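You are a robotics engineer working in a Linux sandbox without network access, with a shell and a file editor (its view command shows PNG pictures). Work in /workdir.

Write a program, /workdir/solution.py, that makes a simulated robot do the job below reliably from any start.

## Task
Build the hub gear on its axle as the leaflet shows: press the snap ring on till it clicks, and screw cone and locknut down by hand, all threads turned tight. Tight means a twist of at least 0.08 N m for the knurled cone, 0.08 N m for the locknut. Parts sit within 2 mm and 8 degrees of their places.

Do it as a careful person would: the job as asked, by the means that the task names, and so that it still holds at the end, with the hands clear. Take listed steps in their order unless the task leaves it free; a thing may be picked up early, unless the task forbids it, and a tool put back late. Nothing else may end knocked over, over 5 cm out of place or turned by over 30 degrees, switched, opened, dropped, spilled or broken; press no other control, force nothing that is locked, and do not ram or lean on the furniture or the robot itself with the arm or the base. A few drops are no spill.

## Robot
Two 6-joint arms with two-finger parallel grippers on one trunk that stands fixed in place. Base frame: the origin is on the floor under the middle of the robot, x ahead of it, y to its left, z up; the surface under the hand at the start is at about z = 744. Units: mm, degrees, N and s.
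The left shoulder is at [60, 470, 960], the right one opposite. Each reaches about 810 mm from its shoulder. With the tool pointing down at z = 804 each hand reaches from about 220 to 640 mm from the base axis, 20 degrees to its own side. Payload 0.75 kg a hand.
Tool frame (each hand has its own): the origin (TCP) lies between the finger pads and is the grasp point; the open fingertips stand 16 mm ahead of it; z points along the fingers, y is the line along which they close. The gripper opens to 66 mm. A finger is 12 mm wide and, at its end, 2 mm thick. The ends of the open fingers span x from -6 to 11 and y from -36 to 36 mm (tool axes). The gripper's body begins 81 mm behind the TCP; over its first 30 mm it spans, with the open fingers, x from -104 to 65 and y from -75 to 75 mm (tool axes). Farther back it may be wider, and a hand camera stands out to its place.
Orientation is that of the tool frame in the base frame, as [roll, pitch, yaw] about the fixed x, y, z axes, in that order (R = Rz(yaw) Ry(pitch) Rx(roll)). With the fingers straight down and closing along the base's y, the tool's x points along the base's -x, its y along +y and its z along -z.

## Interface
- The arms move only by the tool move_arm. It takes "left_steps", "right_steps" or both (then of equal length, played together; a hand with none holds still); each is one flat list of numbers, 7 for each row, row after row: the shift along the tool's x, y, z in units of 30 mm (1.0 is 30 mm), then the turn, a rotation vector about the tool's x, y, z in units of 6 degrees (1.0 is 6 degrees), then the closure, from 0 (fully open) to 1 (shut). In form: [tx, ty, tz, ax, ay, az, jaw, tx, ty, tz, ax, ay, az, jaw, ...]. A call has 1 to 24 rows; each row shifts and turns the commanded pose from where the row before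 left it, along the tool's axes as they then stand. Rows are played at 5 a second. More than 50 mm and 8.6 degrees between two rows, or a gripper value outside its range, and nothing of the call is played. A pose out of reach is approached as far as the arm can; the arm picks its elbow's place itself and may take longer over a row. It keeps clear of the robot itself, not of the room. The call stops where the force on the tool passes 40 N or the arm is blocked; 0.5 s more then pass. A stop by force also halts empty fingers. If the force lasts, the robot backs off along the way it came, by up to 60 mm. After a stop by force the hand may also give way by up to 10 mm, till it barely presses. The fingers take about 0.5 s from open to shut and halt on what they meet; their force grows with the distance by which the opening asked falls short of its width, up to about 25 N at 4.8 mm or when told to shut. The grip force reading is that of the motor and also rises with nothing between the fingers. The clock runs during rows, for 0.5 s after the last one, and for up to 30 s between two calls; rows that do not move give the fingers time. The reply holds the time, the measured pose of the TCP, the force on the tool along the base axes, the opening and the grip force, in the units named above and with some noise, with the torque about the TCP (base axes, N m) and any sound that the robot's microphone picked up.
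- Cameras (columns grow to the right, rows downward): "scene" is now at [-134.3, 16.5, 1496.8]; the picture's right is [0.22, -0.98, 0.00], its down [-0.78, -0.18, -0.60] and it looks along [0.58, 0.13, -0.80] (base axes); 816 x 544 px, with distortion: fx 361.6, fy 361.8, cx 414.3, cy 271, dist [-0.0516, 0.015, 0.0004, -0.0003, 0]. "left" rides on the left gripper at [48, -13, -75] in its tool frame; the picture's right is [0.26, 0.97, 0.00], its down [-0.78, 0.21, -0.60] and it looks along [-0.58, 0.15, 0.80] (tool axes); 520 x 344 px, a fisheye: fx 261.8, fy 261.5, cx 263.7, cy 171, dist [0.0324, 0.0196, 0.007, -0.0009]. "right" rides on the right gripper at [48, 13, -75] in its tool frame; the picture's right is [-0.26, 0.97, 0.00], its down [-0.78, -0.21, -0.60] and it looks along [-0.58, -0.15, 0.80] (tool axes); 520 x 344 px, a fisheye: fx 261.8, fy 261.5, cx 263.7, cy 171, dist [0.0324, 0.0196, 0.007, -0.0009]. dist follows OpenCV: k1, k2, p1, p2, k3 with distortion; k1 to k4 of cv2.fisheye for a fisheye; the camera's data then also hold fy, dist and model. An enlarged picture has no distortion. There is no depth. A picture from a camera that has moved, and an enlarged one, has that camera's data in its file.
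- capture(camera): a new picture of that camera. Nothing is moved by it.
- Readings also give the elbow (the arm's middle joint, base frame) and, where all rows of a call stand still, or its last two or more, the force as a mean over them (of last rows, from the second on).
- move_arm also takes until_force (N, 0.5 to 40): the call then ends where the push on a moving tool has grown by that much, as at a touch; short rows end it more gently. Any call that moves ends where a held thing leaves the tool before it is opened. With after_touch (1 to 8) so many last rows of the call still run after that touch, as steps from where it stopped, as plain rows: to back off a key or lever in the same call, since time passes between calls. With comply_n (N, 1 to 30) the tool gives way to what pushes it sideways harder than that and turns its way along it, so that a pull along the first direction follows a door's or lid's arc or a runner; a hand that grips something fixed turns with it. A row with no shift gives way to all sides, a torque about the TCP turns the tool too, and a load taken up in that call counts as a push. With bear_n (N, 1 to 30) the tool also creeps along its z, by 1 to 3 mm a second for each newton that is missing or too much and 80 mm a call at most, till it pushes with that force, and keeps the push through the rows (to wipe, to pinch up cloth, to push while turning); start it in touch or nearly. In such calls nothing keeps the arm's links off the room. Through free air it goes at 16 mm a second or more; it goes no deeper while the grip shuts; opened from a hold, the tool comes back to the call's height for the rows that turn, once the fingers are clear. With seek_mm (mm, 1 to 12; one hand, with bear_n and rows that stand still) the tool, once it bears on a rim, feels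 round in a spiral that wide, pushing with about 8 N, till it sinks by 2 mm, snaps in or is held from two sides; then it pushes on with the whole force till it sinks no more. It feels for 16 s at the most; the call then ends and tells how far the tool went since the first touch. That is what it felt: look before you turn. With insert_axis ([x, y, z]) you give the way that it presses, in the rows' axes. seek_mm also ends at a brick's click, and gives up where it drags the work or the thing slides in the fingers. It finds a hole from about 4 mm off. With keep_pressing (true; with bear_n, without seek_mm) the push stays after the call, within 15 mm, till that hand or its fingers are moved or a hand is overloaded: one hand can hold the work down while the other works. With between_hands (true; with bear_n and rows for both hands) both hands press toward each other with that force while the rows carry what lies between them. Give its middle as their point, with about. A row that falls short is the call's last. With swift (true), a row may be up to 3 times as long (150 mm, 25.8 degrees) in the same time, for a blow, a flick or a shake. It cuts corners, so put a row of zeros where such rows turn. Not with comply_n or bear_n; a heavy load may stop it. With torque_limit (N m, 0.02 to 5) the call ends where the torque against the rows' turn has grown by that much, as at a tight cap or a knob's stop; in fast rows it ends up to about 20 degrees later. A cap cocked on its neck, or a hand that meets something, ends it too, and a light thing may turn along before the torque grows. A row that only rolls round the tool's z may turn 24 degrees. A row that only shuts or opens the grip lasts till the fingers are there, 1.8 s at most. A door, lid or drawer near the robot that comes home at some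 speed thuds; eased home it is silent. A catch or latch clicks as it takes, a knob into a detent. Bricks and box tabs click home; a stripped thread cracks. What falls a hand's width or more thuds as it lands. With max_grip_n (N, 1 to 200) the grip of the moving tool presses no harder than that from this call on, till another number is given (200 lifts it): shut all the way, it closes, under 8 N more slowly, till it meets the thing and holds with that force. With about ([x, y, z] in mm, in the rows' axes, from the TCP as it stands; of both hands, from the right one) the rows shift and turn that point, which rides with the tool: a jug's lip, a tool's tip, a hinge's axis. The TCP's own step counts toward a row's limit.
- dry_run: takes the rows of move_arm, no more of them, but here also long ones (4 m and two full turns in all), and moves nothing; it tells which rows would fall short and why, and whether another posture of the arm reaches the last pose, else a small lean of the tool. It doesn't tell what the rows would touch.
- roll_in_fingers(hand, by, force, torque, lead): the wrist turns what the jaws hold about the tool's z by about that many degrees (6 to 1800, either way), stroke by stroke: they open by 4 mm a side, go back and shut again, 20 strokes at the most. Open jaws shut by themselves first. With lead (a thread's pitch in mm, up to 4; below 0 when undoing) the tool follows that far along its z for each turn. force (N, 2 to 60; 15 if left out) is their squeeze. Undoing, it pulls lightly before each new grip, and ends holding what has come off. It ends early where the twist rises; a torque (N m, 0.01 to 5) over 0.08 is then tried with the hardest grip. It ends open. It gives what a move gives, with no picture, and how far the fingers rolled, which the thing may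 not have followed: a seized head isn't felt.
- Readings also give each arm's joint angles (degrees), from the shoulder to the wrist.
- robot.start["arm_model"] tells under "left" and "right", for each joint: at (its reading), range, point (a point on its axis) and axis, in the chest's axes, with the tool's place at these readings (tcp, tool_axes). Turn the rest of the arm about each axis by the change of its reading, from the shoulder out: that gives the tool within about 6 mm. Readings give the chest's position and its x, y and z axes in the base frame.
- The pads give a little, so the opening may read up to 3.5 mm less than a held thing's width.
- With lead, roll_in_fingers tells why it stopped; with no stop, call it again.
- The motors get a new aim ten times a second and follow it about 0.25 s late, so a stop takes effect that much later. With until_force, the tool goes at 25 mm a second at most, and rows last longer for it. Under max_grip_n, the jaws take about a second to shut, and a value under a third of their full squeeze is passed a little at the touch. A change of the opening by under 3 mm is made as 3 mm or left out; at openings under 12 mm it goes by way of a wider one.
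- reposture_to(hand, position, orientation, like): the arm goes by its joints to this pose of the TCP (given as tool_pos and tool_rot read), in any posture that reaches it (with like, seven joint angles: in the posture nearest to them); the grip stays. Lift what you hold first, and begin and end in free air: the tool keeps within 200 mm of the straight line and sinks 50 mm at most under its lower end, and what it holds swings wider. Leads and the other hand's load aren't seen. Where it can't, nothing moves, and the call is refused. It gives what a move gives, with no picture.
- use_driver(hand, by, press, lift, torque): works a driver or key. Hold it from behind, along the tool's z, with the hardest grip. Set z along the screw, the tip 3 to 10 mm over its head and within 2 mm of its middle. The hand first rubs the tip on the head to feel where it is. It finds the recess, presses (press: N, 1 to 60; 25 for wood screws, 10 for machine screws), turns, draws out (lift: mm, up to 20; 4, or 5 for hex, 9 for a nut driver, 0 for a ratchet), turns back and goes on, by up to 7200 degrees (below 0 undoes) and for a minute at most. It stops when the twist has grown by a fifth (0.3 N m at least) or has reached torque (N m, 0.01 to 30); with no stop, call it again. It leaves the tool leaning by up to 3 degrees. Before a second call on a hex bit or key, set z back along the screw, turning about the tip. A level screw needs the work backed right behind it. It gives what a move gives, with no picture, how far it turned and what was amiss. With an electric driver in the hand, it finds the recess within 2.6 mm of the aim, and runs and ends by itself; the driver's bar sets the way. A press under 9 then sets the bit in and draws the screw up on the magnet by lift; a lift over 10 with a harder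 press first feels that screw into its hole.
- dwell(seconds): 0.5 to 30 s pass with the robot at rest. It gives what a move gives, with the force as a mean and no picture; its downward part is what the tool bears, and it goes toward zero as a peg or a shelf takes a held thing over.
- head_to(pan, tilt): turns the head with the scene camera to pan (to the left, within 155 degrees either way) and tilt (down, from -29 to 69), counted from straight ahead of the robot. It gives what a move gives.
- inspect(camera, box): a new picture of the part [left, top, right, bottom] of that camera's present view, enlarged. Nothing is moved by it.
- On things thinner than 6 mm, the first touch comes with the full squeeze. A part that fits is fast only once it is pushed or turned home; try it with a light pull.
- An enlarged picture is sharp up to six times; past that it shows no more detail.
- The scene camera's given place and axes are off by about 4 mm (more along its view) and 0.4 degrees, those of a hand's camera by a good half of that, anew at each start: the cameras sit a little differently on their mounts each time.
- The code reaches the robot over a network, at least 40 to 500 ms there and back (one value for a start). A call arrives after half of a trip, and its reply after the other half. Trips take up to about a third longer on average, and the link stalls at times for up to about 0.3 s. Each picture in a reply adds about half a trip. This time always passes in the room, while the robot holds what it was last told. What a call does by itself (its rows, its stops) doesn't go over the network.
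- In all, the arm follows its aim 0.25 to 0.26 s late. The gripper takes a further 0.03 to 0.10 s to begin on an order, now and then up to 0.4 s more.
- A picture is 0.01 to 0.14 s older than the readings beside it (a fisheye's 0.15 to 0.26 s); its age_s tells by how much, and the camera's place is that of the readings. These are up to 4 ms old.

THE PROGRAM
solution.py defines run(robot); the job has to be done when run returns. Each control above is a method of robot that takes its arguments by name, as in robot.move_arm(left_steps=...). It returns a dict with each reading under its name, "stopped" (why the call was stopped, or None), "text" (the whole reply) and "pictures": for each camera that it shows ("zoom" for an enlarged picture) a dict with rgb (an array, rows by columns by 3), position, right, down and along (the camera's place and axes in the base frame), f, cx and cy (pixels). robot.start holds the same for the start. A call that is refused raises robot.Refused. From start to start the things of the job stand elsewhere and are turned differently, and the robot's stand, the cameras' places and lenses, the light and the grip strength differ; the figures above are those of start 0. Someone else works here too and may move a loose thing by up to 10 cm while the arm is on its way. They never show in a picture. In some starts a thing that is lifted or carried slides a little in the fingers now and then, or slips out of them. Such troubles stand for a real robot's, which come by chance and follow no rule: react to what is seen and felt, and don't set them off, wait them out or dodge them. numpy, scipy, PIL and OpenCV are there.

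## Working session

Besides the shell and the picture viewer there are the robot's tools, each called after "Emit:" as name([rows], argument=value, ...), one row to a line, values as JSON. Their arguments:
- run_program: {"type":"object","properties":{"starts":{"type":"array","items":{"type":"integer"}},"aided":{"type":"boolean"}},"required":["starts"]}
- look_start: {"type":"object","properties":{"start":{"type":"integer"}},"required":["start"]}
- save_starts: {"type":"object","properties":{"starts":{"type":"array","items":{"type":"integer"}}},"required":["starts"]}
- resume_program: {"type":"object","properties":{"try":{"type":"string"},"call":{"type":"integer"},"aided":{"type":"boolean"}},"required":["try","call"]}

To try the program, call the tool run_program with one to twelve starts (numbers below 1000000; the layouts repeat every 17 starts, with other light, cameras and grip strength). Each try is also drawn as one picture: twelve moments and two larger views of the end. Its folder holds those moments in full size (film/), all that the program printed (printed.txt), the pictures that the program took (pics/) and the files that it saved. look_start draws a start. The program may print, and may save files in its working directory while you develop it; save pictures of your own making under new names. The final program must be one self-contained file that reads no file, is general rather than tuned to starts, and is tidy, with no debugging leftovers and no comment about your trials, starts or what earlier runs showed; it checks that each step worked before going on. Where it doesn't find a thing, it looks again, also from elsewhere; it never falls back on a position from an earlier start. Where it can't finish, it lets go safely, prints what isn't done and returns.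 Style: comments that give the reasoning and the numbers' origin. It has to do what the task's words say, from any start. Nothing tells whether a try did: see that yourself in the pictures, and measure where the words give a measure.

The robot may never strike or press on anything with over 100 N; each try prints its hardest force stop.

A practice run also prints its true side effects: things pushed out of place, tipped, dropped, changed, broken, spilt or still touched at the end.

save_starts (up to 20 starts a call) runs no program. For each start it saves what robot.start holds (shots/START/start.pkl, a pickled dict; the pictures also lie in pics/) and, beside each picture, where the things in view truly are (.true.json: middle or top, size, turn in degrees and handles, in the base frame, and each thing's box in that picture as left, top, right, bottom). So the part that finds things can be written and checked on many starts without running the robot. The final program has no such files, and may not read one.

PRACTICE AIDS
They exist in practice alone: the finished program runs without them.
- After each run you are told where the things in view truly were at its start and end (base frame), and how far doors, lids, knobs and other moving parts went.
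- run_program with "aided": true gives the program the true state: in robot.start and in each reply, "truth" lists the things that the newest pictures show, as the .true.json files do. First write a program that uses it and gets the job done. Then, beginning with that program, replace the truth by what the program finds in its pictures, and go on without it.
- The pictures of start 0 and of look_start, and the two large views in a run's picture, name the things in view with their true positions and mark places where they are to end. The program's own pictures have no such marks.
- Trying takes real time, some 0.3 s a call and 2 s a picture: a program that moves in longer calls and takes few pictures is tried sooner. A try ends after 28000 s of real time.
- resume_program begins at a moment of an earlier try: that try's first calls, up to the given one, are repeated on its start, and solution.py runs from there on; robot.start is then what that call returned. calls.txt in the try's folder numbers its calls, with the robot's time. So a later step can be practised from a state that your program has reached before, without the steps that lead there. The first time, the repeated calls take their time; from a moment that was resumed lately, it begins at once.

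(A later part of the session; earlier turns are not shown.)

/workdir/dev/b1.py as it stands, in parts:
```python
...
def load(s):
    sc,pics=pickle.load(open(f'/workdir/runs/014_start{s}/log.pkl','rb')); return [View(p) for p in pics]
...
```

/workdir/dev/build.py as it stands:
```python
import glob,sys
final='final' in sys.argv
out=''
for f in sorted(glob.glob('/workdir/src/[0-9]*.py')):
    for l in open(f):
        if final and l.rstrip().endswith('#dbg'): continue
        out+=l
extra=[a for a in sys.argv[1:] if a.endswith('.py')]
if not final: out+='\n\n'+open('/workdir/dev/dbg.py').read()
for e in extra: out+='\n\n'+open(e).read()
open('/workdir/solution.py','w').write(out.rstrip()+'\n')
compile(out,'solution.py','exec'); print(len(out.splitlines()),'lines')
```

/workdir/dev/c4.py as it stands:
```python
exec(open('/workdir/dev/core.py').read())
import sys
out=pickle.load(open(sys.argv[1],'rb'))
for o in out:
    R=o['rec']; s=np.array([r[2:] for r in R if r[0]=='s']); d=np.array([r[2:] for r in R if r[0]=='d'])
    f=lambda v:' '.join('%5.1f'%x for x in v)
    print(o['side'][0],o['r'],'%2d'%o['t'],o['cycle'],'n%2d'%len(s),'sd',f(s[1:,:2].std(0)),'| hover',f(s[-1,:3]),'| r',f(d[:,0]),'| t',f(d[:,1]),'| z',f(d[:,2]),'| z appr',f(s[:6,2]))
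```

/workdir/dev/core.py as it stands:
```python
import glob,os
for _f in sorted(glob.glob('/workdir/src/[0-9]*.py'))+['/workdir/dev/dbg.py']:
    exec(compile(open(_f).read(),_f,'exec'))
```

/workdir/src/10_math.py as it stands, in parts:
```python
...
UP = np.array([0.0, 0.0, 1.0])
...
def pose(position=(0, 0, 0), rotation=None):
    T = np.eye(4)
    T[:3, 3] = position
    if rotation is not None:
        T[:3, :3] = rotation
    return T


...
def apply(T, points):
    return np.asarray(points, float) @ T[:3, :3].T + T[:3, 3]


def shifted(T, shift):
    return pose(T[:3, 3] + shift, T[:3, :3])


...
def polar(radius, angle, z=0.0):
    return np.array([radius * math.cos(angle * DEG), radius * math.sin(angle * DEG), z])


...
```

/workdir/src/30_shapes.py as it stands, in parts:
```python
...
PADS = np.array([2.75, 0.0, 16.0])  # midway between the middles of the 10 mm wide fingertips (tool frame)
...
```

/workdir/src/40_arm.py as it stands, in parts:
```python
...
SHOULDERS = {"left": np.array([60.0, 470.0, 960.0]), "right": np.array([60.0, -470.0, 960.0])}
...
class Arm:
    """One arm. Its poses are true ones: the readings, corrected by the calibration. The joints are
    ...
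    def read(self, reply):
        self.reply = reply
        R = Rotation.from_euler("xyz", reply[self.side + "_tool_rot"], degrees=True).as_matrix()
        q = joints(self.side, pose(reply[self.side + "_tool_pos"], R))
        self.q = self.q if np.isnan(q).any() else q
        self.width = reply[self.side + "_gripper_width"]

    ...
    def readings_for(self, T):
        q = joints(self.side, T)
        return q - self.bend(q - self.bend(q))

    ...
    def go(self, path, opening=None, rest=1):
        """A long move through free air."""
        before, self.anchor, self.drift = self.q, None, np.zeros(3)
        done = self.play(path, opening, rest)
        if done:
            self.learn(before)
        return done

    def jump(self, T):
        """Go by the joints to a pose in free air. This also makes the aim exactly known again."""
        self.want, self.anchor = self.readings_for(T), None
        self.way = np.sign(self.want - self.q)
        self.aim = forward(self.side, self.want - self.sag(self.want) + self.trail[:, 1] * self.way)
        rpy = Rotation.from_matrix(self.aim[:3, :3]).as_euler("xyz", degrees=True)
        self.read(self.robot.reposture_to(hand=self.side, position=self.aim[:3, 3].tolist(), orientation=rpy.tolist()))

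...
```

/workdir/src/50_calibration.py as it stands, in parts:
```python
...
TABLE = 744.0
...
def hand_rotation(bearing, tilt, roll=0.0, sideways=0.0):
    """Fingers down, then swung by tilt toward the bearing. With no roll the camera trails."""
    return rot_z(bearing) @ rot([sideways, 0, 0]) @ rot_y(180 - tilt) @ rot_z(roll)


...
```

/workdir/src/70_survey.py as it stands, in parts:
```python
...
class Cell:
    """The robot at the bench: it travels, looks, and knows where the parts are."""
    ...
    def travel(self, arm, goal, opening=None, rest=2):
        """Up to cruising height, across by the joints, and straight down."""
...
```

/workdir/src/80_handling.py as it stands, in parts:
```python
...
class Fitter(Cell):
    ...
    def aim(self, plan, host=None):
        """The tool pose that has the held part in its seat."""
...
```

```bash
cd /workdir; python3 dev/c4.py runs/022_start0/log.pkl; cat runs/022_start0/printed.txt
```

```text
l 400  0 0 n14 sd   0.5   0.5 | hover   0.1   0.2   1.2 | r   0.4   0.6   1.7 | t   0.3   0.3  -0.0 | z   1.2   0.6  -0.3 | z appr   5.2   1.7   1.8   1.5   1.0   1.2
l 400  0 1 n 5 sd   0.4   0.4 | hover  -0.2   0.2   1.3 | r  -0.1   0.7   0.8 | t  -0.5  -0.2   0.0 | z  -0.2  -1.2  -3.1 | z appr   7.4   1.7   1.7   1.2   1.3
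l 400  0 2 n 8 sd   0.6   0.5 | hover   0.3   0.1  -0.3 | r   0.5   0.8   1.6 | t   0.2   0.4   0.2 | z  -0.5  -2.2  -2.5 | z appr   6.2   3.9   0.8   0.2   0.1  -0.1
l 400  0 3 n11 sd   0.3   0.6 | hover  -0.2   0.0  -0.6 | r  -0.1   0.3   0.7 | t   0.6   0.5   0.4 | z  -1.9  -2.6  -4.3 | z appr   6.1   2.7   0.6   0.5   0.1   0.1
l 480  8 0 n 9 sd   0.8   0.3 | hover   0.1  -0.1  -3.2 | r   0.0   1.0   1.1 | t  -0.1  -0.1  -0.0 | z  -3.2  -3.2  -3.8 | z appr   6.2   5.1   3.4  -0.6  -1.9  -2.9
l 480  8 1 n13 sd   0.9   0.5 | hover  -0.1  -0.0  -0.3 | r   0.8   1.5   1.7 | t  -0.2  -0.1   0.1 | z  -0.8  -1.9  -3.1 | z appr   5.7   3.4   1.9   0.6   0.8   0.7
l 480  8 2 n12 sd   0.7   0.3 | hover  -0.2   0.2  -0.2 | r   0.0   0.6   1.3 | t   0.4   0.4   0.2 | z  -0.3  -0.7  -1.8 | z appr   7.1   3.7   0.3   0.2   0.1   0.1
l 480  8 3 n 7 sd   0.6   0.4 | hover  -0.1   0.1  -1.5 | r   0.1   0.2   0.7 | t   0.0   0.0   0.2 | z  -2.0  -4.7  -5.7 | z appr   8.3   4.4   0.9   0.7  -1.3  -1.4
l 570  0 0 n 3 sd   0.5   0.0 | hover   0.2   0.2   0.7 | r  -0.6   0.1   0.8 | t  -0.0  -0.3  -0.2 | z   0.4  -0.1  -0.5 | z appr   7.1   1.2   0.7
l 570  0 1 n 6 sd   0.5   0.1 | hover   0.2  -0.0  -1.5 | r   0.5   1.4   1.4 | t  -0.3  -0.2  -0.2 | z  -2.3  -2.4  -2.5 | z appr   5.8   1.5   0.8   0.8   0.8  -1.5
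l 570  0 2 n14 sd   0.8   0.4 | hover   0.8  -1.1  -3.9 | r   1.0  -0.3  -0.1 | t  -1.1  -0.2   0.2 | z  -4.0  -9.4  -9.4 | z appr   8.7  -0.6  -4.1  -4.0  -3.9  -4.1
l 570  0 3 n 6 sd   1.0   0.6 | hover  -0.1   0.1  -5.4 | r   0.5   1.0   2.1 | t   0.2   0.2   0.2 | z  -6.0  -6.0  -5.9 | z appr   8.9   2.7  -0.2  -1.4  -3.7  -5.4
l 590  0 0 n 3 sd   1.0   0.0 | hover  -0.0  -0.2   1.2 | r   0.2   0.6   1.7 | t  -0.2  -0.2  -0.3 | z   1.1   1.0  -0.5 | z appr   6.5   1.6   1.2
l 590  0 1 n14 sd   1.2   0.4 | hover   1.3  -0.3  -3.8 | r   2.6   3.3   3.3 | t  -0.3  -0.3  -0.3 | z  -3.7  -4.7  -4.8 | z appr   9.5   1.4   1.1   0.5  -1.1  -3.8
l 590  0 2 n10 sd   0.9   0.3 | hover  -0.3   0.2   1.2 | r  -0.4   0.3   0.5 | t   0.1   0.1   0.1 | z   1.2   1.1  -2.1 | z appr   5.8   1.8  -0.2  -1.0  -1.0   0.7
l 590  0 3 n 9 sd   2.3   0.2 | hover  -0.1   0.0  -7.8 | r   0.7   0.9   0.8 | t   0.2   0.2   0.3 | z  -8.7  -8.6  -8.5 | z appr   7.9   2.4   0.8   0.5  -7.3   0.5
l 640 20 0 n14 sd   0.9   0.5 | hover  -0.2   0.7  -2.2 | r  -0.1  -0.1   1.7 | t   0.7   0.6   0.6 | z  -2.2  -3.1  -2.8 | z appr   9.9   3.8   0.5   0.8  -0.0   0.3
l 640 20 1 n 9 sd   1.0   0.3 | hover   0.1  -0.1  -0.7 | r   0.8   0.6   1.8 | t  -0.0   0.1   0.1 | z  -0.5  -1.6  -1.6 | z appr   7.7  -0.4  -0.0  -1.2  -0.8  -1.1
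l 640 20 2 n11 sd   0.8   0.4 | hover   0.1   0.0  -0.3 | r   0.1   1.2   1.3 | t   0.0  -0.1  -0.1 | z  -0.4  -0.1  -0.2 | z appr   9.9   1.0   1.5   0.4   0.1  -0.0
l 640 20 3 n14 sd   0.7   0.3 | hover   0.4   0.0  -1.6 | r   1.7   2.0   1.9 | t  -0.2  -0.2   0.0 | z  -1.6  -1.6  -2.0 | z appr   8.0   1.9  -0.0   0.2  -0.3  -0.0
l 700 35 0 n 6 sd   0.6   0.4 | hover  -0.1  -0.1  -3.0 | r  -0.2   0.1   0.3 | t  -0.0   0.1   0.1 | z  -3.1  -3.0  -3.1 | z appr   6.5   6.6   4.1  -0.6  -0.9  -3.0
l 700 35 1 n 9 sd   0.7   0.2 | hover   0.2   0.1  -0.1 | r   0.3   0.7   1.1 | t   0.4   0.4   0.3 | z  -0.9  -0.9  -2.7 | z appr   8.7   1.3   1.9   2.1  -0.4   0.6
l 700 35 2 n 6 sd   0.6   0.4 | hover   0.2  -0.1  -0.8 | r   0.4   0.4   1.1 | t  -0.1  -0.1  -0.1 | z  -1.2  -1.4  -1.0 | z appr  10.5   1.9   0.9   1.1   0.6  -0.8
l 700 35 3 n 3 sd   0.4   0.2 | hover   0.3  -0.0   0.2 | r   0.2  -0.6   0.1 | t   0.0  -0.0  -0.1 | z   0.1  -5.9  -5.5 | z appr  11.8   1.0   0.2
r 400  0 0 n 6 sd   0.7   0.2 | hover   0.3   0.1   0.0 | r   0.7   2.2   2.5 | t   0.1   0.0   0.2 | z  -0.1  -0.1  -1.4 | z appr   6.1   1.5   0.1   0.0   0.0   0.0
r 400  0 1 n10 sd   0.5   0.3 | hover   0.1   0.2   0.3 | r   0.9   1.4   1.8 | t   0.2   0.3   0.3 | z   0.3  -1.7  -3.1 | z appr   7.6   1.7   1.1   0.9   0.8   0.8
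r 400  0 2 n 3 sd   0.7   0.1 | hover   0.2  -0.0   1.1 | r   0.9   1.6   1.7 | t   0.1  -0.1   0.0 | z  -0.5  -1.5  -2.7 | z appr   5.0   3.3   1.1
r 400  0 3 n14 sd   0.6   0.4 | hover   0.6  -0.9   0.8 | r   1.0   0.6   1.1 | t  -0.3  -0.3  -0.4 | z   0.5  -2.3  -2.9 | z appr   5.9   2.2   1.7   1.5   1.5   1.6
r 480  8 0 n14 sd   0.4   0.4 | hover  -0.3  -0.3  -0.4 | r  -0.3   0.6   0.9 | t  -0.3  -0.1  -0.2 | z  -0.5  -1.0  -1.5 | z appr   5.9   3.3   2.2   1.7   0.3   0.2
r 480  8 1 n 4 sd   0.4   0.2 | hover  -0.2   0.1   0.6 | r  -0.4   0.2   1.1 | t  -0.1   0.1   0.0 | z  -1.4  -2.4  -3.8 | z appr   7.7   2.6   0.8   0.6
r 480  8 2 n14 sd   0.6   0.3 | hover  -0.6   0.1  -0.1 | r  -0.1   0.4   1.0 | t   0.2   0.2   0.1 | z  -0.6  -0.6  -1.6 | z appr   5.4   2.5   1.4   0.8   0.1   0.5
r 480  8 3 n13 sd   0.5   0.3 | hover  -0.0  -0.0  -0.2 | r   1.0   1.8   1.9 | t   0.2   0.2  -0.0 | z  -0.0  -1.4  -2.9 | z appr   7.9   2.3   0.9   0.6   0.6   0.4
r 570  0 0 n 4 sd   0.5   0.1 | hover  -0.2  -0.1  -1.2 | r  -0.8  -1.8  -1.4 | t  -0.1  -0.2  -0.2 | z  -6.2 -11.0 -11.5 | z appr   6.7   4.4   2.0  -1.2
r 570  0 1 n 8 sd   0.8   0.3 | hover  -0.1   0.1  -1.7 | r   0.2   0.2   0.7 | t  -0.1  -0.1  -0.0 | z  -3.3  -3.4  -4.6 | z appr   7.7   1.0   0.7  -1.2  -6.7  -2.1
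r 570  0 2 n 3 sd   0.3   0.1 | hover   0.2   0.0   0.6 | r  -0.6  -0.1  -0.8 | t  -0.1  -0.2  -0.2 | z  -2.8  -3.7  -8.4 | z appr   8.7   1.1   0.6
r 570  0 3 n 4 sd   1.4   0.1 | hover  -0.1   0.0  -2.5 | r   0.0   1.1   1.1 | t   0.1   0.4   0.1 | z  -2.5  -2.6  -5.0 | z appr  10.8  -2.9  -3.6  -2.5
r 590  0 0 n14 sd   1.2   0.5 | hover  -0.1  -0.0  -4.1 | r   0.0   0.0  -0.5 | t   0.2   0.2   0.2 | z  -5.7  -5.7  -9.7 | z appr  -1.4   3.7   1.4   1.4   1.4   1.4
r 590  0 1 n14 sd   2.6   0.3 | hover   2.9  -0.1  -6.5 | r   2.8   3.9   4.9 | t  -0.2  -0.1  -0.3 | z  -4.6  -4.3  -4.3 | z appr   4.2  -6.8  -7.7  -0.5  -8.3  -3.6
r 590  0 2 n 3 sd   0.3   0.2 | hover  -0.3   0.1  -1.8 | r  -0.4  -1.6  -1.0 | t   0.1   0.1   0.1 | z  -2.1  -6.8  -7.3 | z appr   2.6   2.4  -1.8
r 590  0 3 n 8 sd   1.1   0.4 | hover  -0.2  -0.2  -2.8 | r   0.7   1.3   2.6 | t  -0.1  -0.1  -0.2 | z  -3.0  -2.8  -3.9 | z appr   4.8   2.1   1.9  -6.1  -4.3  -2.4
r 640 20 0 n14 sd   0.4   0.1 | hover   2.7   0.0   7.3 | r   2.7   2.7   2.7 | t   0.0   0.0   0.0 | z   7.3   7.3   7.3 | z appr  13.1  11.7  11.4  10.0   9.5   9.0
r 640 20 1 n14 sd   0.4   0.2 | hover   1.2  -0.1   7.4 | r   1.4   1.4   1.5 | t  -0.1  -0.2  -0.1 | z   7.4   7.3   7.3 | z appr   9.8   9.7   9.5   9.5   9.3   9.2
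r 640 20 2 n14 sd   0.4   0.2 | hover   1.3  -0.3   7.4 | r   1.3   1.3   1.4 | t  -0.3  -0.2  -0.3 | z   7.3   7.3   7.3 | z appr  10.3  10.3  10.1   9.9   9.5   9.4
r 640 20 3 n14 sd   0.3   0.2 | hover   1.1  -0.2   7.7 | r   1.1   1.4   1.4 | t  -0.2  -0.2  -0.2 | z   7.6   7.6   7.6 | z appr  10.2   9.9   9.8   9.6   9.5   9.3
r 700 35 0 n14 sd   0.6   0.4 | hover   0.5   0.1  -4.1 | r   1.2   1.3   1.3 | t   0.2   0.2   0.3 | z  -3.6  -3.6  -3.6 | z appr   0.6  -0.7  -0.1  -0.9   0.2  -0.0
r 700 35 1 n 4 sd   0.6   0.2 | hover   0.2   0.0  -0.7 | r   0.5   0.8   1.4 | t   0.2   0.2   0.2 | z  -3.2  -6.0  -5.6 | z appr  10.3   1.8  -1.5  -0.7
r 700 35 2 n14 sd   0.7   0.6 | hover  -1.4   0.3  -2.2 | r  -0.4  -0.4  -0.3 | t   0.1   0.1   0.4 | z  -1.1  -1.4  -1.4 | z appr   7.3  -0.5  -0.9  -0.8  -0.6  -0.9
r 700 35 3 n 6 sd   0.8   0.6 | hover  -0.2  -0.2  -0.1 | r   0.9   1.2   1.0 | t  -0.2  -0.1  -0.1 | z  -0.5  -0.3  -3.3 | z appr   6.7   3.1   0.0   0.6   0.3  -0.1
[[ 0.    0.08  0.03  0.15  0.16 -0.09]
 [ 0.2   0.77  0.17 -0.02  0.01  0.15]]
[[-0.16 -0.02 -0.03  0.18 -0.2   0.29]
 [ 0.24  0.86  0.55  0.1  -0.17  0.35]]
```

```bash
cd /workdir; cat > dev/x7.py <<'EOF'
def slidea(a,G):
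    s=(a.aim[:3,:3].T@(G-a.aim[:3,3])).round(1); a.aim=a.aim@pose(s)
    a.read(a.robot.move_arm(**{a.side+'_steps':[float(v) for v in [*(s/30),0,0,0,0]]}))
def run(robot):
    arms=[Arm(robot,s) for s in ('left','right')]
    for a in arms: a.jump(a.rest_pose)
    job=Cell.__new__(Cell); out=[]
    for a in arms:
        sg=1 if a.side=='left' else -1
        for r,t,roll,h,b in ((400,0,0,50,-35),(480,8,40,120,-30),(540,0,-60,120,-70),(570,0,0,50,-70),(600,20,0,50,-70),(660,32,0,50,-70)):
            b*=sg
            P=SHOULDERS[a.side]+polar(r,b); P[2]=TABLE+h+16
            T=pose(P,hand_rotation(b,t,roll)); target=apply(T,PADS); ax=np.array([polar(1,b),polar(1,b+90),UP])
            q=a.readings_for(T); R=np.stack([a.readings_for(shifted(T,e))-q for e in ax],1)  # joints per mm r,t,z
            for cycle in range(6):
                ratio=(1.0,0.5,1.0)[cycle%3]; side=(0.18,0.18,0.1)[cycle%3]*(1 if cycle<3 else -1)
                # elbow advance = ratio * shoulder advance, per mm down
                dr=-(R[2,2]-ratio*R[1,2])/(R[2,0]-ratio*R[1,0])
                line=dr*ax[0]+side*ax[1]+UP
                hs=(22,15,10,6.5,4,2,0,-2)
                at=lambda z:shifted(T,z*line)
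                if cycle==0: job.travel(a,at(32))
                else: a.want=a.q; a.go(a.line(at(32),step=12),rest=1)
                a.go(a.line(at(hs[0]),step=12),rest=1)
                rec=[]
                for z0,z in zip(hs,hs[1:]+(None,)):
                    e=apply(a.tool,PADS)-target-z0*line; rec.append(ax@e)
                    if z is None: break
                    slidea(a,a.aim[:3,3]+(z-z0)*line-(0.8 if z0>9 else 0.6)*e)
                out.append(dict(side=a.side,r=r,t=t,cycle=cycle,rec=np.array(rec),dr=dr,elbow=q[2]))
        print(a.trail.T); a.want=a.q; job.travel(a,a.rest_pose)
    pickle.dump(out,open('log.pkl','wb'))
EOF
python3 dev/build.py dev/x7.py
cat > dev/c4.py <<'EOF'
exec(open('/workdir/dev/core.py').read())
import sys
out=pickle.load(open(sys.argv[1],'rb'))
f=lambda v:' '.join('%4.1f'%x for x in v)
for o in out:
    d=o['rec']
    if o['cycle']<3: print(o['side'][0],o['r'],'%2d'%o['t'],'e%3d'%o['elbow'],o['cycle'],'%5.2f'%o['dr'],'| r',f(d[:,0]),'| t',f(d[:,1]),'| z',f(d[:,2]))
for c in range(3):
    for name,sel in (('bent',lambda o:o['elbow']>60),('straight',lambda o:o['elbow']<=60)):
        D=np.array([o['rec'] for o in out if o['cycle']%3==c and sel(o)]); print(c,name,len(D),*[f(v) + ' |' for v in np.sqrt((D**2).mean(0)).T*10])
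EOF
```

```text
1627 lines
```

Emit:
run_program(starts=[0])

```text
start 0: the program ran to its end; ended at 611 s after 655 calls; force stops 0; side effects: none; picture: runs/023_start0/film.png
truly, at the start (base frame, mm): ball cage middle [253.0, 239.0, 747.0], turned -91.0 degrees; ball cage middle [238.0, 179.0, 747.0], turned -112.0 degrees; planet carrier middle [360.0, 188.0, 753.0], turned -90.0 degrees; planet pin middle [277.0, -48.0, 754.0], turned -105.0 degrees; planet gear middle [222.0, 102.0, 753.0], turned -90.0 degrees; planet pin middle [360.0, -78.0, 754.0], turned -37.0 degrees; planet gear middle [238.0, 68.0, 749.0], turned -84.0 degrees; planet pin middle [361.0, 133.0, 754.0], turned 157.0 degrees; planet gear middle [236.0, -52.0, 749.0], turned -104.0 degrees; gear ring middle [452.0, 230.0, 755.0], turned -98.0 degrees; pawl middle [327.0, 36.0, 750.0], turned 143.0 degrees; pawl middle [331.0, -78.0, 750.0], turned -73.0 degrees; bronze clutch middle [286.0, 95.0, 752.0], turned -105.0 degrees; ball ring middle [477.0, 79.0, 753.0], turned -89.0 degrees; sprocket driver middle [369.0, -22.0, 755.0], turned -86.0 degrees; dust ring middle [442.0, -95.0, 753.0], turned -90.0 degrees
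truly, at the end (base frame, mm): ball cage middle [253.0, 239.0, 747.0], turned -91.0 degrees; ball cage middle [238.0, 179.0, 747.0], turned -112.0 degrees; planet carrier middle [360.0, 188.0, 753.0], turned -90.0 degrees; planet pin middle [277.0, -48.0, 754.0], turned -105.0 degrees; planet gear middle [222.0, 102.0, 753.0], turned -90.0 degrees; planet pin middle [360.0, -78.0, 754.0], turned -37.0 degrees; planet gear middle [238.0, 68.0, 749.0], turned -84.0 degrees; planet pin middle [361.0, 133.0, 754.0], turned 157.0 degrees; planet gear middle [236.0, -52.0, 749.0], turned -104.0 degrees; gear ring middle [452.0, 230.0, 755.0], turned -98.0 degrees; pawl middle [327.0, 36.0, 750.0], turned 143.0 degrees; pawl middle [331.0, -78.0, 750.0], turned -73.0 degrees; bronze clutch middle [286.0, 95.0, 752.0], turned -105.0 degrees; ball ring middle [477.0, 79.0, 753.0], turned -89.0 degrees; sprocket driver middle [369.0, -22.0, 755.0], turned -86.0 degrees; dust ring middle [442.0, -95.0, 753.0], turned -90.0 degrees
[[ 0.02  0.15  0.02 -0.04  0.2   0.04]
 [ 0.22  0.73  0.46 -0.07  0.06  0.14]]
[[ 0.02  0.07  0.09 -0.01  0.11  0.  ]
 [ 0.25  0.77  0.35 -0.03  0.03  0.29]]
```

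```bash
cd /workdir; python3 dev/c4.py runs/023_start0/log.pkl; cat runs/023_start0/printed.txt
```

```text
l 400  0 e107 0  0.24 | r -0.8  0.3 -0.6  0.5  0.4 -0.6  0.0  0.6 | t -0.4  0.6 -0.1  0.5  0.6  0.0 -0.1 -0.3 | z -1.0  0.3  0.2 -1.0 -0.2 -0.2 -0.3  1.1
l 400  0 e107 1  0.10 | r -0.1  1.0 -0.3 -0.3  0.1 -0.2  0.0  0.5 | t  0.3  0.8 -0.3  0.5 -0.2 -0.7 -0.6 -0.1 | z -1.5  0.7  0.5  0.5  0.2  0.0 -0.4  0.4
l 400  0 e107 2  0.24 | r -0.6  0.1 -0.1  0.8 -0.2  0.6  0.5  0.1 | t  1.2 -0.6 -0.4  0.1  0.1  0.6  0.7  0.5 | z  0.6 -0.2  0.1  0.1 -0.4 -0.3 -0.1 -0.1
l 480  8 e 90 0  0.01 | r  0.4  0.1  0.2  0.0 -0.2  0.2  0.6 -0.1 | t  0.9 -0.4 -0.5  0.1 -0.3  0.1  0.4 -0.0 | z  1.1  0.0  0.5  0.4 -0.2 -0.3 -0.2 -0.2
l 480  8 e 90 1 -0.09 | r -0.0 -0.2  0.8 -0.4 -0.2 -0.1 -0.1  0.4 | t  0.4 -0.4 -0.3  0.1  0.5 -0.5 -0.1 -0.0 | z  1.1  0.2 -0.3  0.2 -0.3 -0.7  0.7  0.5
l 480  8 e 90 2  0.01 | r  1.2 -0.6 -0.1 -0.1 -0.2 -0.0  0.0  0.6 | t  1.1 -0.5  0.2 -0.3 -0.2  0.0 -0.1  0.3 | z  0.8  0.1 -0.4 -0.0  0.9 -0.0  0.1 -0.1
l 540  0 e 59 0 -0.07 | r  0.5 -0.0  0.1 -0.3 -0.6 -1.0 -1.4 -1.6 | t -0.5  0.5 -0.1  0.7 -0.3 -0.2  0.1 -0.1 | z  1.7  0.9  0.3 -0.1 -0.6 -1.7 -1.6 -1.7
l 540  0 e 59 1 -0.13 | r  0.9  0.2 -0.4 -0.5 -1.4 -1.4 -1.8 -1.0 | t  0.1 -0.2  0.3  0.3  0.3  0.2 -1.0 -0.2 | z  2.6  0.8  0.5 -1.2 -0.8 -1.4 -2.6 -2.1
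l 540  0 e 59 2 -0.07 | r  0.1  0.6 -1.1 -1.4 -1.8 -2.4 -0.2 -0.3 | t  0.2  0.5  0.1 -0.3 -0.6 -0.1 -0.2 -0.1 | z  0.8  2.3  0.0 -2.4 -2.1 -2.9 -0.3  0.6
l 570  0 e 49 0  0.03 | r  0.1  0.6 -0.4 -0.2  0.1  0.0 -1.2 -0.6 | t  0.3  0.0 -0.1  0.4  0.5 -0.3 -0.2 -0.3 | z  1.6  1.0  0.4 -0.4 -0.3  0.2 -1.0 -0.2
l 570  0 e 49 1 -0.02 | r -1.1 -0.7 -1.0 -1.4 -2.4  0.2 -0.3  0.5 | t  0.1  0.2  0.6 -0.4 -0.2  0.1 -0.1  0.4 | z  0.2  0.4 -1.2 -1.5 -2.7 -0.8  0.2 -0.1
l 570  0 e 49 2  0.03 | r -0.3 -0.0  0.6  0.5 -0.8 -1.5 -1.6 -2.3 | t  0.5  0.1  0.4 -0.5 -0.1 -0.4 -0.3 -0.0 | z  2.7  0.2 -0.0  0.0 -1.4 -1.4 -1.5 -2.4
l 600 20 e 68 0  0.11 | r  0.9 -0.2  0.9 -0.3 -0.3 -0.8 -0.4 -0.0 | t -0.6  0.3  0.2  0.4  0.7 -1.0 -0.6 -0.3 | z  2.5  0.4  0.2 -0.4  0.4 -1.1 -0.4  0.1
l 600 20 e 68 1  0.04 | r  0.2  0.0 -0.1  0.1  0.4  0.4 -0.0  0.0 | t -0.8 -0.2  0.5  0.5  0.3  0.1 -0.2 -0.2 | z  2.6  1.2 -0.4 -1.0  0.8  0.0  0.2 -0.5
l 600 20 e 68 2  0.11 | r  1.1 -0.2  0.0 -0.0  0.2 -0.4 -0.5 -1.4 | t  0.7 -0.8 -0.4 -0.0  0.1  0.3 -0.1  0.0 | z  2.7 -0.1  0.7 -0.1 -0.2 -0.2  0.3 -1.5
l 660 32 e 58 0  0.11 | r  0.5  0.5 -0.4  0.1 -0.1 -0.8 -1.1 -1.7 | t  0.2  0.0  0.8 -0.8 -0.4 -0.1 -0.2 -0.1 | z  2.6  0.2  0.2 -0.2  0.5 -0.2 -0.3 -1.6
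l 660 32 e 58 1  0.05 | r  1.2  0.2 -0.1 -1.0 -1.4 -2.1 -2.2 -0.9 | t -0.3 -0.0  1.0 -0.9 -0.5 -0.1 -0.1  0.5 | z  3.0  0.4 -0.0 -0.4 -2.0 -2.9 -1.7 -1.9
l 660 32 e 58 2  0.11 | r  1.0  0.1  0.2 -0.1 -0.5 -1.1 -1.7 -2.4 | t  0.6 -0.8 -0.2 -0.0  0.1  0.3  0.3  0.0 | z  3.4  0.9 -0.3 -0.1  0.6 -0.3 -2.4 -4.8
r 400  0 e107 0  0.24 | r -0.2  0.4  0.0  0.3 -0.1  0.1  0.5 -0.6 | t  0.3 -0.0  0.4 -0.0 -0.6 -0.2  0.4  0.3 | z  0.2 -0.2 -0.1  0.7 -0.3 -0.3  0.3  0.6
r 400  0 e107 1  0.10 | r  0.2  0.7  0.3 -0.4  0.1 -0.5 -0.3  0.3 | t  1.1 -0.3  0.5  0.0 -0.2 -0.2  0.2 -0.1 | z -0.6  0.4 -0.4 -0.0 -0.2  0.1 -0.2  0.3
r 400  0 e107 2  0.24 | r  0.1  0.2  0.8  0.2 -0.7 -0.5  0.0  0.1 | t  0.4  0.4 -0.2  0.0  0.0  0.4  0.6  0.4 | z -0.4  0.7 -0.8  0.4 -0.1  0.6 -0.3 -0.0
r 480  8 e 90 0  0.01 | r  0.5 -0.7  0.3 -0.3  0.2  0.4 -0.1  0.2 | t  0.2 -0.1 -0.5 -0.1  0.5 -0.3  0.0  0.4 | z  0.4  0.1 -1.0  0.3  0.5 -0.2  0.2  0.5
r 480  8 e 90 1 -0.09 | r  0.4 -0.0  0.0 -0.2 -0.2  0.1  0.3  0.3 | t -0.9  0.1  0.5 -0.5 -0.1  0.1 -0.1 -0.3 | z -0.3  0.3  0.0 -0.2 -0.4 -0.1  0.5  0.5
r 480  8 e 90 2  0.01 | r  0.3  0.1 -0.3 -0.0  0.1 -0.1 -0.3  0.2 | t -0.9 -0.0  0.4  0.4 -0.6 -0.5 -0.3 -0.2 | z  0.2  0.2 -0.2 -0.2  0.7  0.4 -0.8 -0.2
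r 540  0 e 59 0 -0.07 | r  1.4 -0.8 -0.5 -0.6 -0.0  0.1  0.2  0.6 | t  0.4  0.2 -0.1 -0.5 -0.2  0.1  0.4  0.6 | z  1.2  0.3  0.5 -0.8 -0.1 -1.4 -0.2  0.9
r 540  0 e 59 1 -0.13 | r  0.7  0.3  0.0 -0.0 -0.6 -1.5 -1.9 -1.9 | t -0.2  0.2  0.6  0.3 -0.7 -0.3 -0.7 -0.4 | z  2.3 -0.0  0.5  0.3 -1.1 -1.5 -2.2 -2.5
r 540  0 e 59 2 -0.07 | r  1.0 -0.2  0.4 -0.4 -0.2 -0.5  0.0 -0.5 | t -0.0  0.4 -0.8 -0.6 -0.1  0.2  0.2  0.5 | z  1.2  1.0  0.1  0.3  0.2 -0.3 -0.1 -0.2
r 570  0 e 49 0  0.03 | r  0.9  0.0 -0.4 -0.2 -0.4 -1.2 -0.9 -1.7 | t  0.8  0.9  0.4 -0.3 -0.5 -0.3  0.1  0.1 | z  0.2  1.4  0.6 -0.8  0.1 -1.6 -0.4 -2.0
r 570  0 e 49 1 -0.02 | r  1.0  0.2 -0.1 -0.8 -0.7 -2.0 -2.4 -1.2 | t  1.1  0.1 -0.3  0.3 -0.2  0.1 -0.2 -0.0 | z  1.0  1.4 -0.8  0.3 -0.6 -1.8 -2.2 -1.3
r 570  0 e 49 2  0.03 | r -0.0 -0.1  0.5  0.1 -1.1 -0.8 -2.0 -2.0 | t  1.0  0.5 -0.4  0.1 -0.1 -0.4 -0.3 -0.9 | z  0.7  1.2  1.1  0.1 -0.8 -0.3 -2.8 -2.6
r 600 20 e 68 0  0.11 | r  0.6 -0.0 -0.1 -0.1  0.1 -0.7 -0.2 -0.4 | t  0.5 -0.3  0.5  0.0 -0.2 -0.1 -0.4 -0.1 | z  2.5  0.2  0.4 -0.3 -0.8 -1.2  0.4  0.3
r 600 20 e 68 1  0.04 | r  0.8 -0.0 -0.4 -0.2 -0.1 -0.0 -0.7 -0.8 | t  1.1 -0.2 -0.4  0.1  0.1  0.1 -0.0  0.2 | z  1.5  1.6  0.1 -0.6 -0.9  0.2 -0.8 -0.4
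r 600 20 e 68 2  0.11 | r -0.1  0.5  0.1 -0.5 -0.6 -0.0  0.4  0.1 | t  1.3 -0.6  0.0  0.2  0.4  0.3 -0.1 -0.6 | z  2.8  0.8  0.3 -0.7 -1.5 -0.2  0.2 -0.2
r 660 32 e 58 0  0.11 | r  0.3 -0.0  0.1  0.0  0.1 -0.4 -0.7 -1.1 | t -0.2  0.7 -0.2 -0.3 -0.0 -0.4 -0.2 -0.2 | z  1.4  0.7  0.4  0.2  0.1 -0.3 -0.2 -2.6
r 660 32 e 58 1  0.05 | r  0.5  0.3  0.2  0.2 -1.2 -1.8 -1.6 -2.5 | t -0.2  0.7 -0.1 -0.4 -0.0  0.3 -0.1  0.2 | z  2.1  0.9  0.3  0.1 -0.6 -2.1 -1.1 -4.6
r 660 32 e 58 2  0.11 | r -0.0  0.4  0.3 -0.8 -1.2 -1.8 -1.6 -0.8 | t  0.4  0.0 -0.3 -0.3 -0.0 -0.3 -0.1 -0.0 | z  1.3  1.0  0.6  0.1 -1.5 -3.1 -3.6 -1.6
0 bent 12  6.4  3.3  4.7  3.0  2.9  4.0  3.8  3.1 |  5.9  3.2  3.7  2.9  4.0  4.5  3.5  2.6 | 15.2  3.9  4.1  4.6  4.1  5.5  5.3  5.7 |
0 straight 12  7.0  4.5  3.1  3.7  4.8  7.5 10.0  9.9 |  6.8  4.4  3.2  4.3  3.2  3.3  3.2  2.8 | 20.4  8.5  3.5  5.3  6.2 10.7 10.4 12.0 |
1 bent 12  4.8  4.9  8.1  8.9  4.3  3.6  3.1  4.1 |  7.2  4.9  4.5  3.7  3.2  3.5  2.7  1.9 | 14.0  7.3  6.2 10.0  7.8  3.5  4.2  4.0 |
1 straight 12  8.8  3.3  4.8  6.5 10.4 12.9 15.3 14.7 |  8.1  4.9  6.0  4.6  3.4  2.5  4.9  3.7 | 19.0  8.4  7.4  7.5 11.5 15.8 17.0 21.0 |
2 bent 12  6.1  4.2  3.2  5.8  3.9  5.3  3.5  5.6 |  7.7  5.2  3.6  2.9  3.8  3.6  3.3  3.2 | 14.3  7.4  4.5  3.5  6.7  5.2  3.9  5.1 |
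2 straight 12  5.9  2.8  5.0  5.3  7.7 10.8 10.9 13.0 |  5.4  5.0  4.2  3.1  2.7  2.8  2.4  3.4 | 20.7 11.2  4.7  7.4  9.8 13.1 16.2 19.3 |
[[ 0.02  0.15  0.02 -0.04  0.2   0.04]
 [ 0.22  0.73  0.46 -0.07  0.06  0.14]]
[[ 0.02  0.07  0.09 -0.01  0.11  0.  ]
 [ 0.25  0.77  0.35 -0.03  0.03  0.29]]
```

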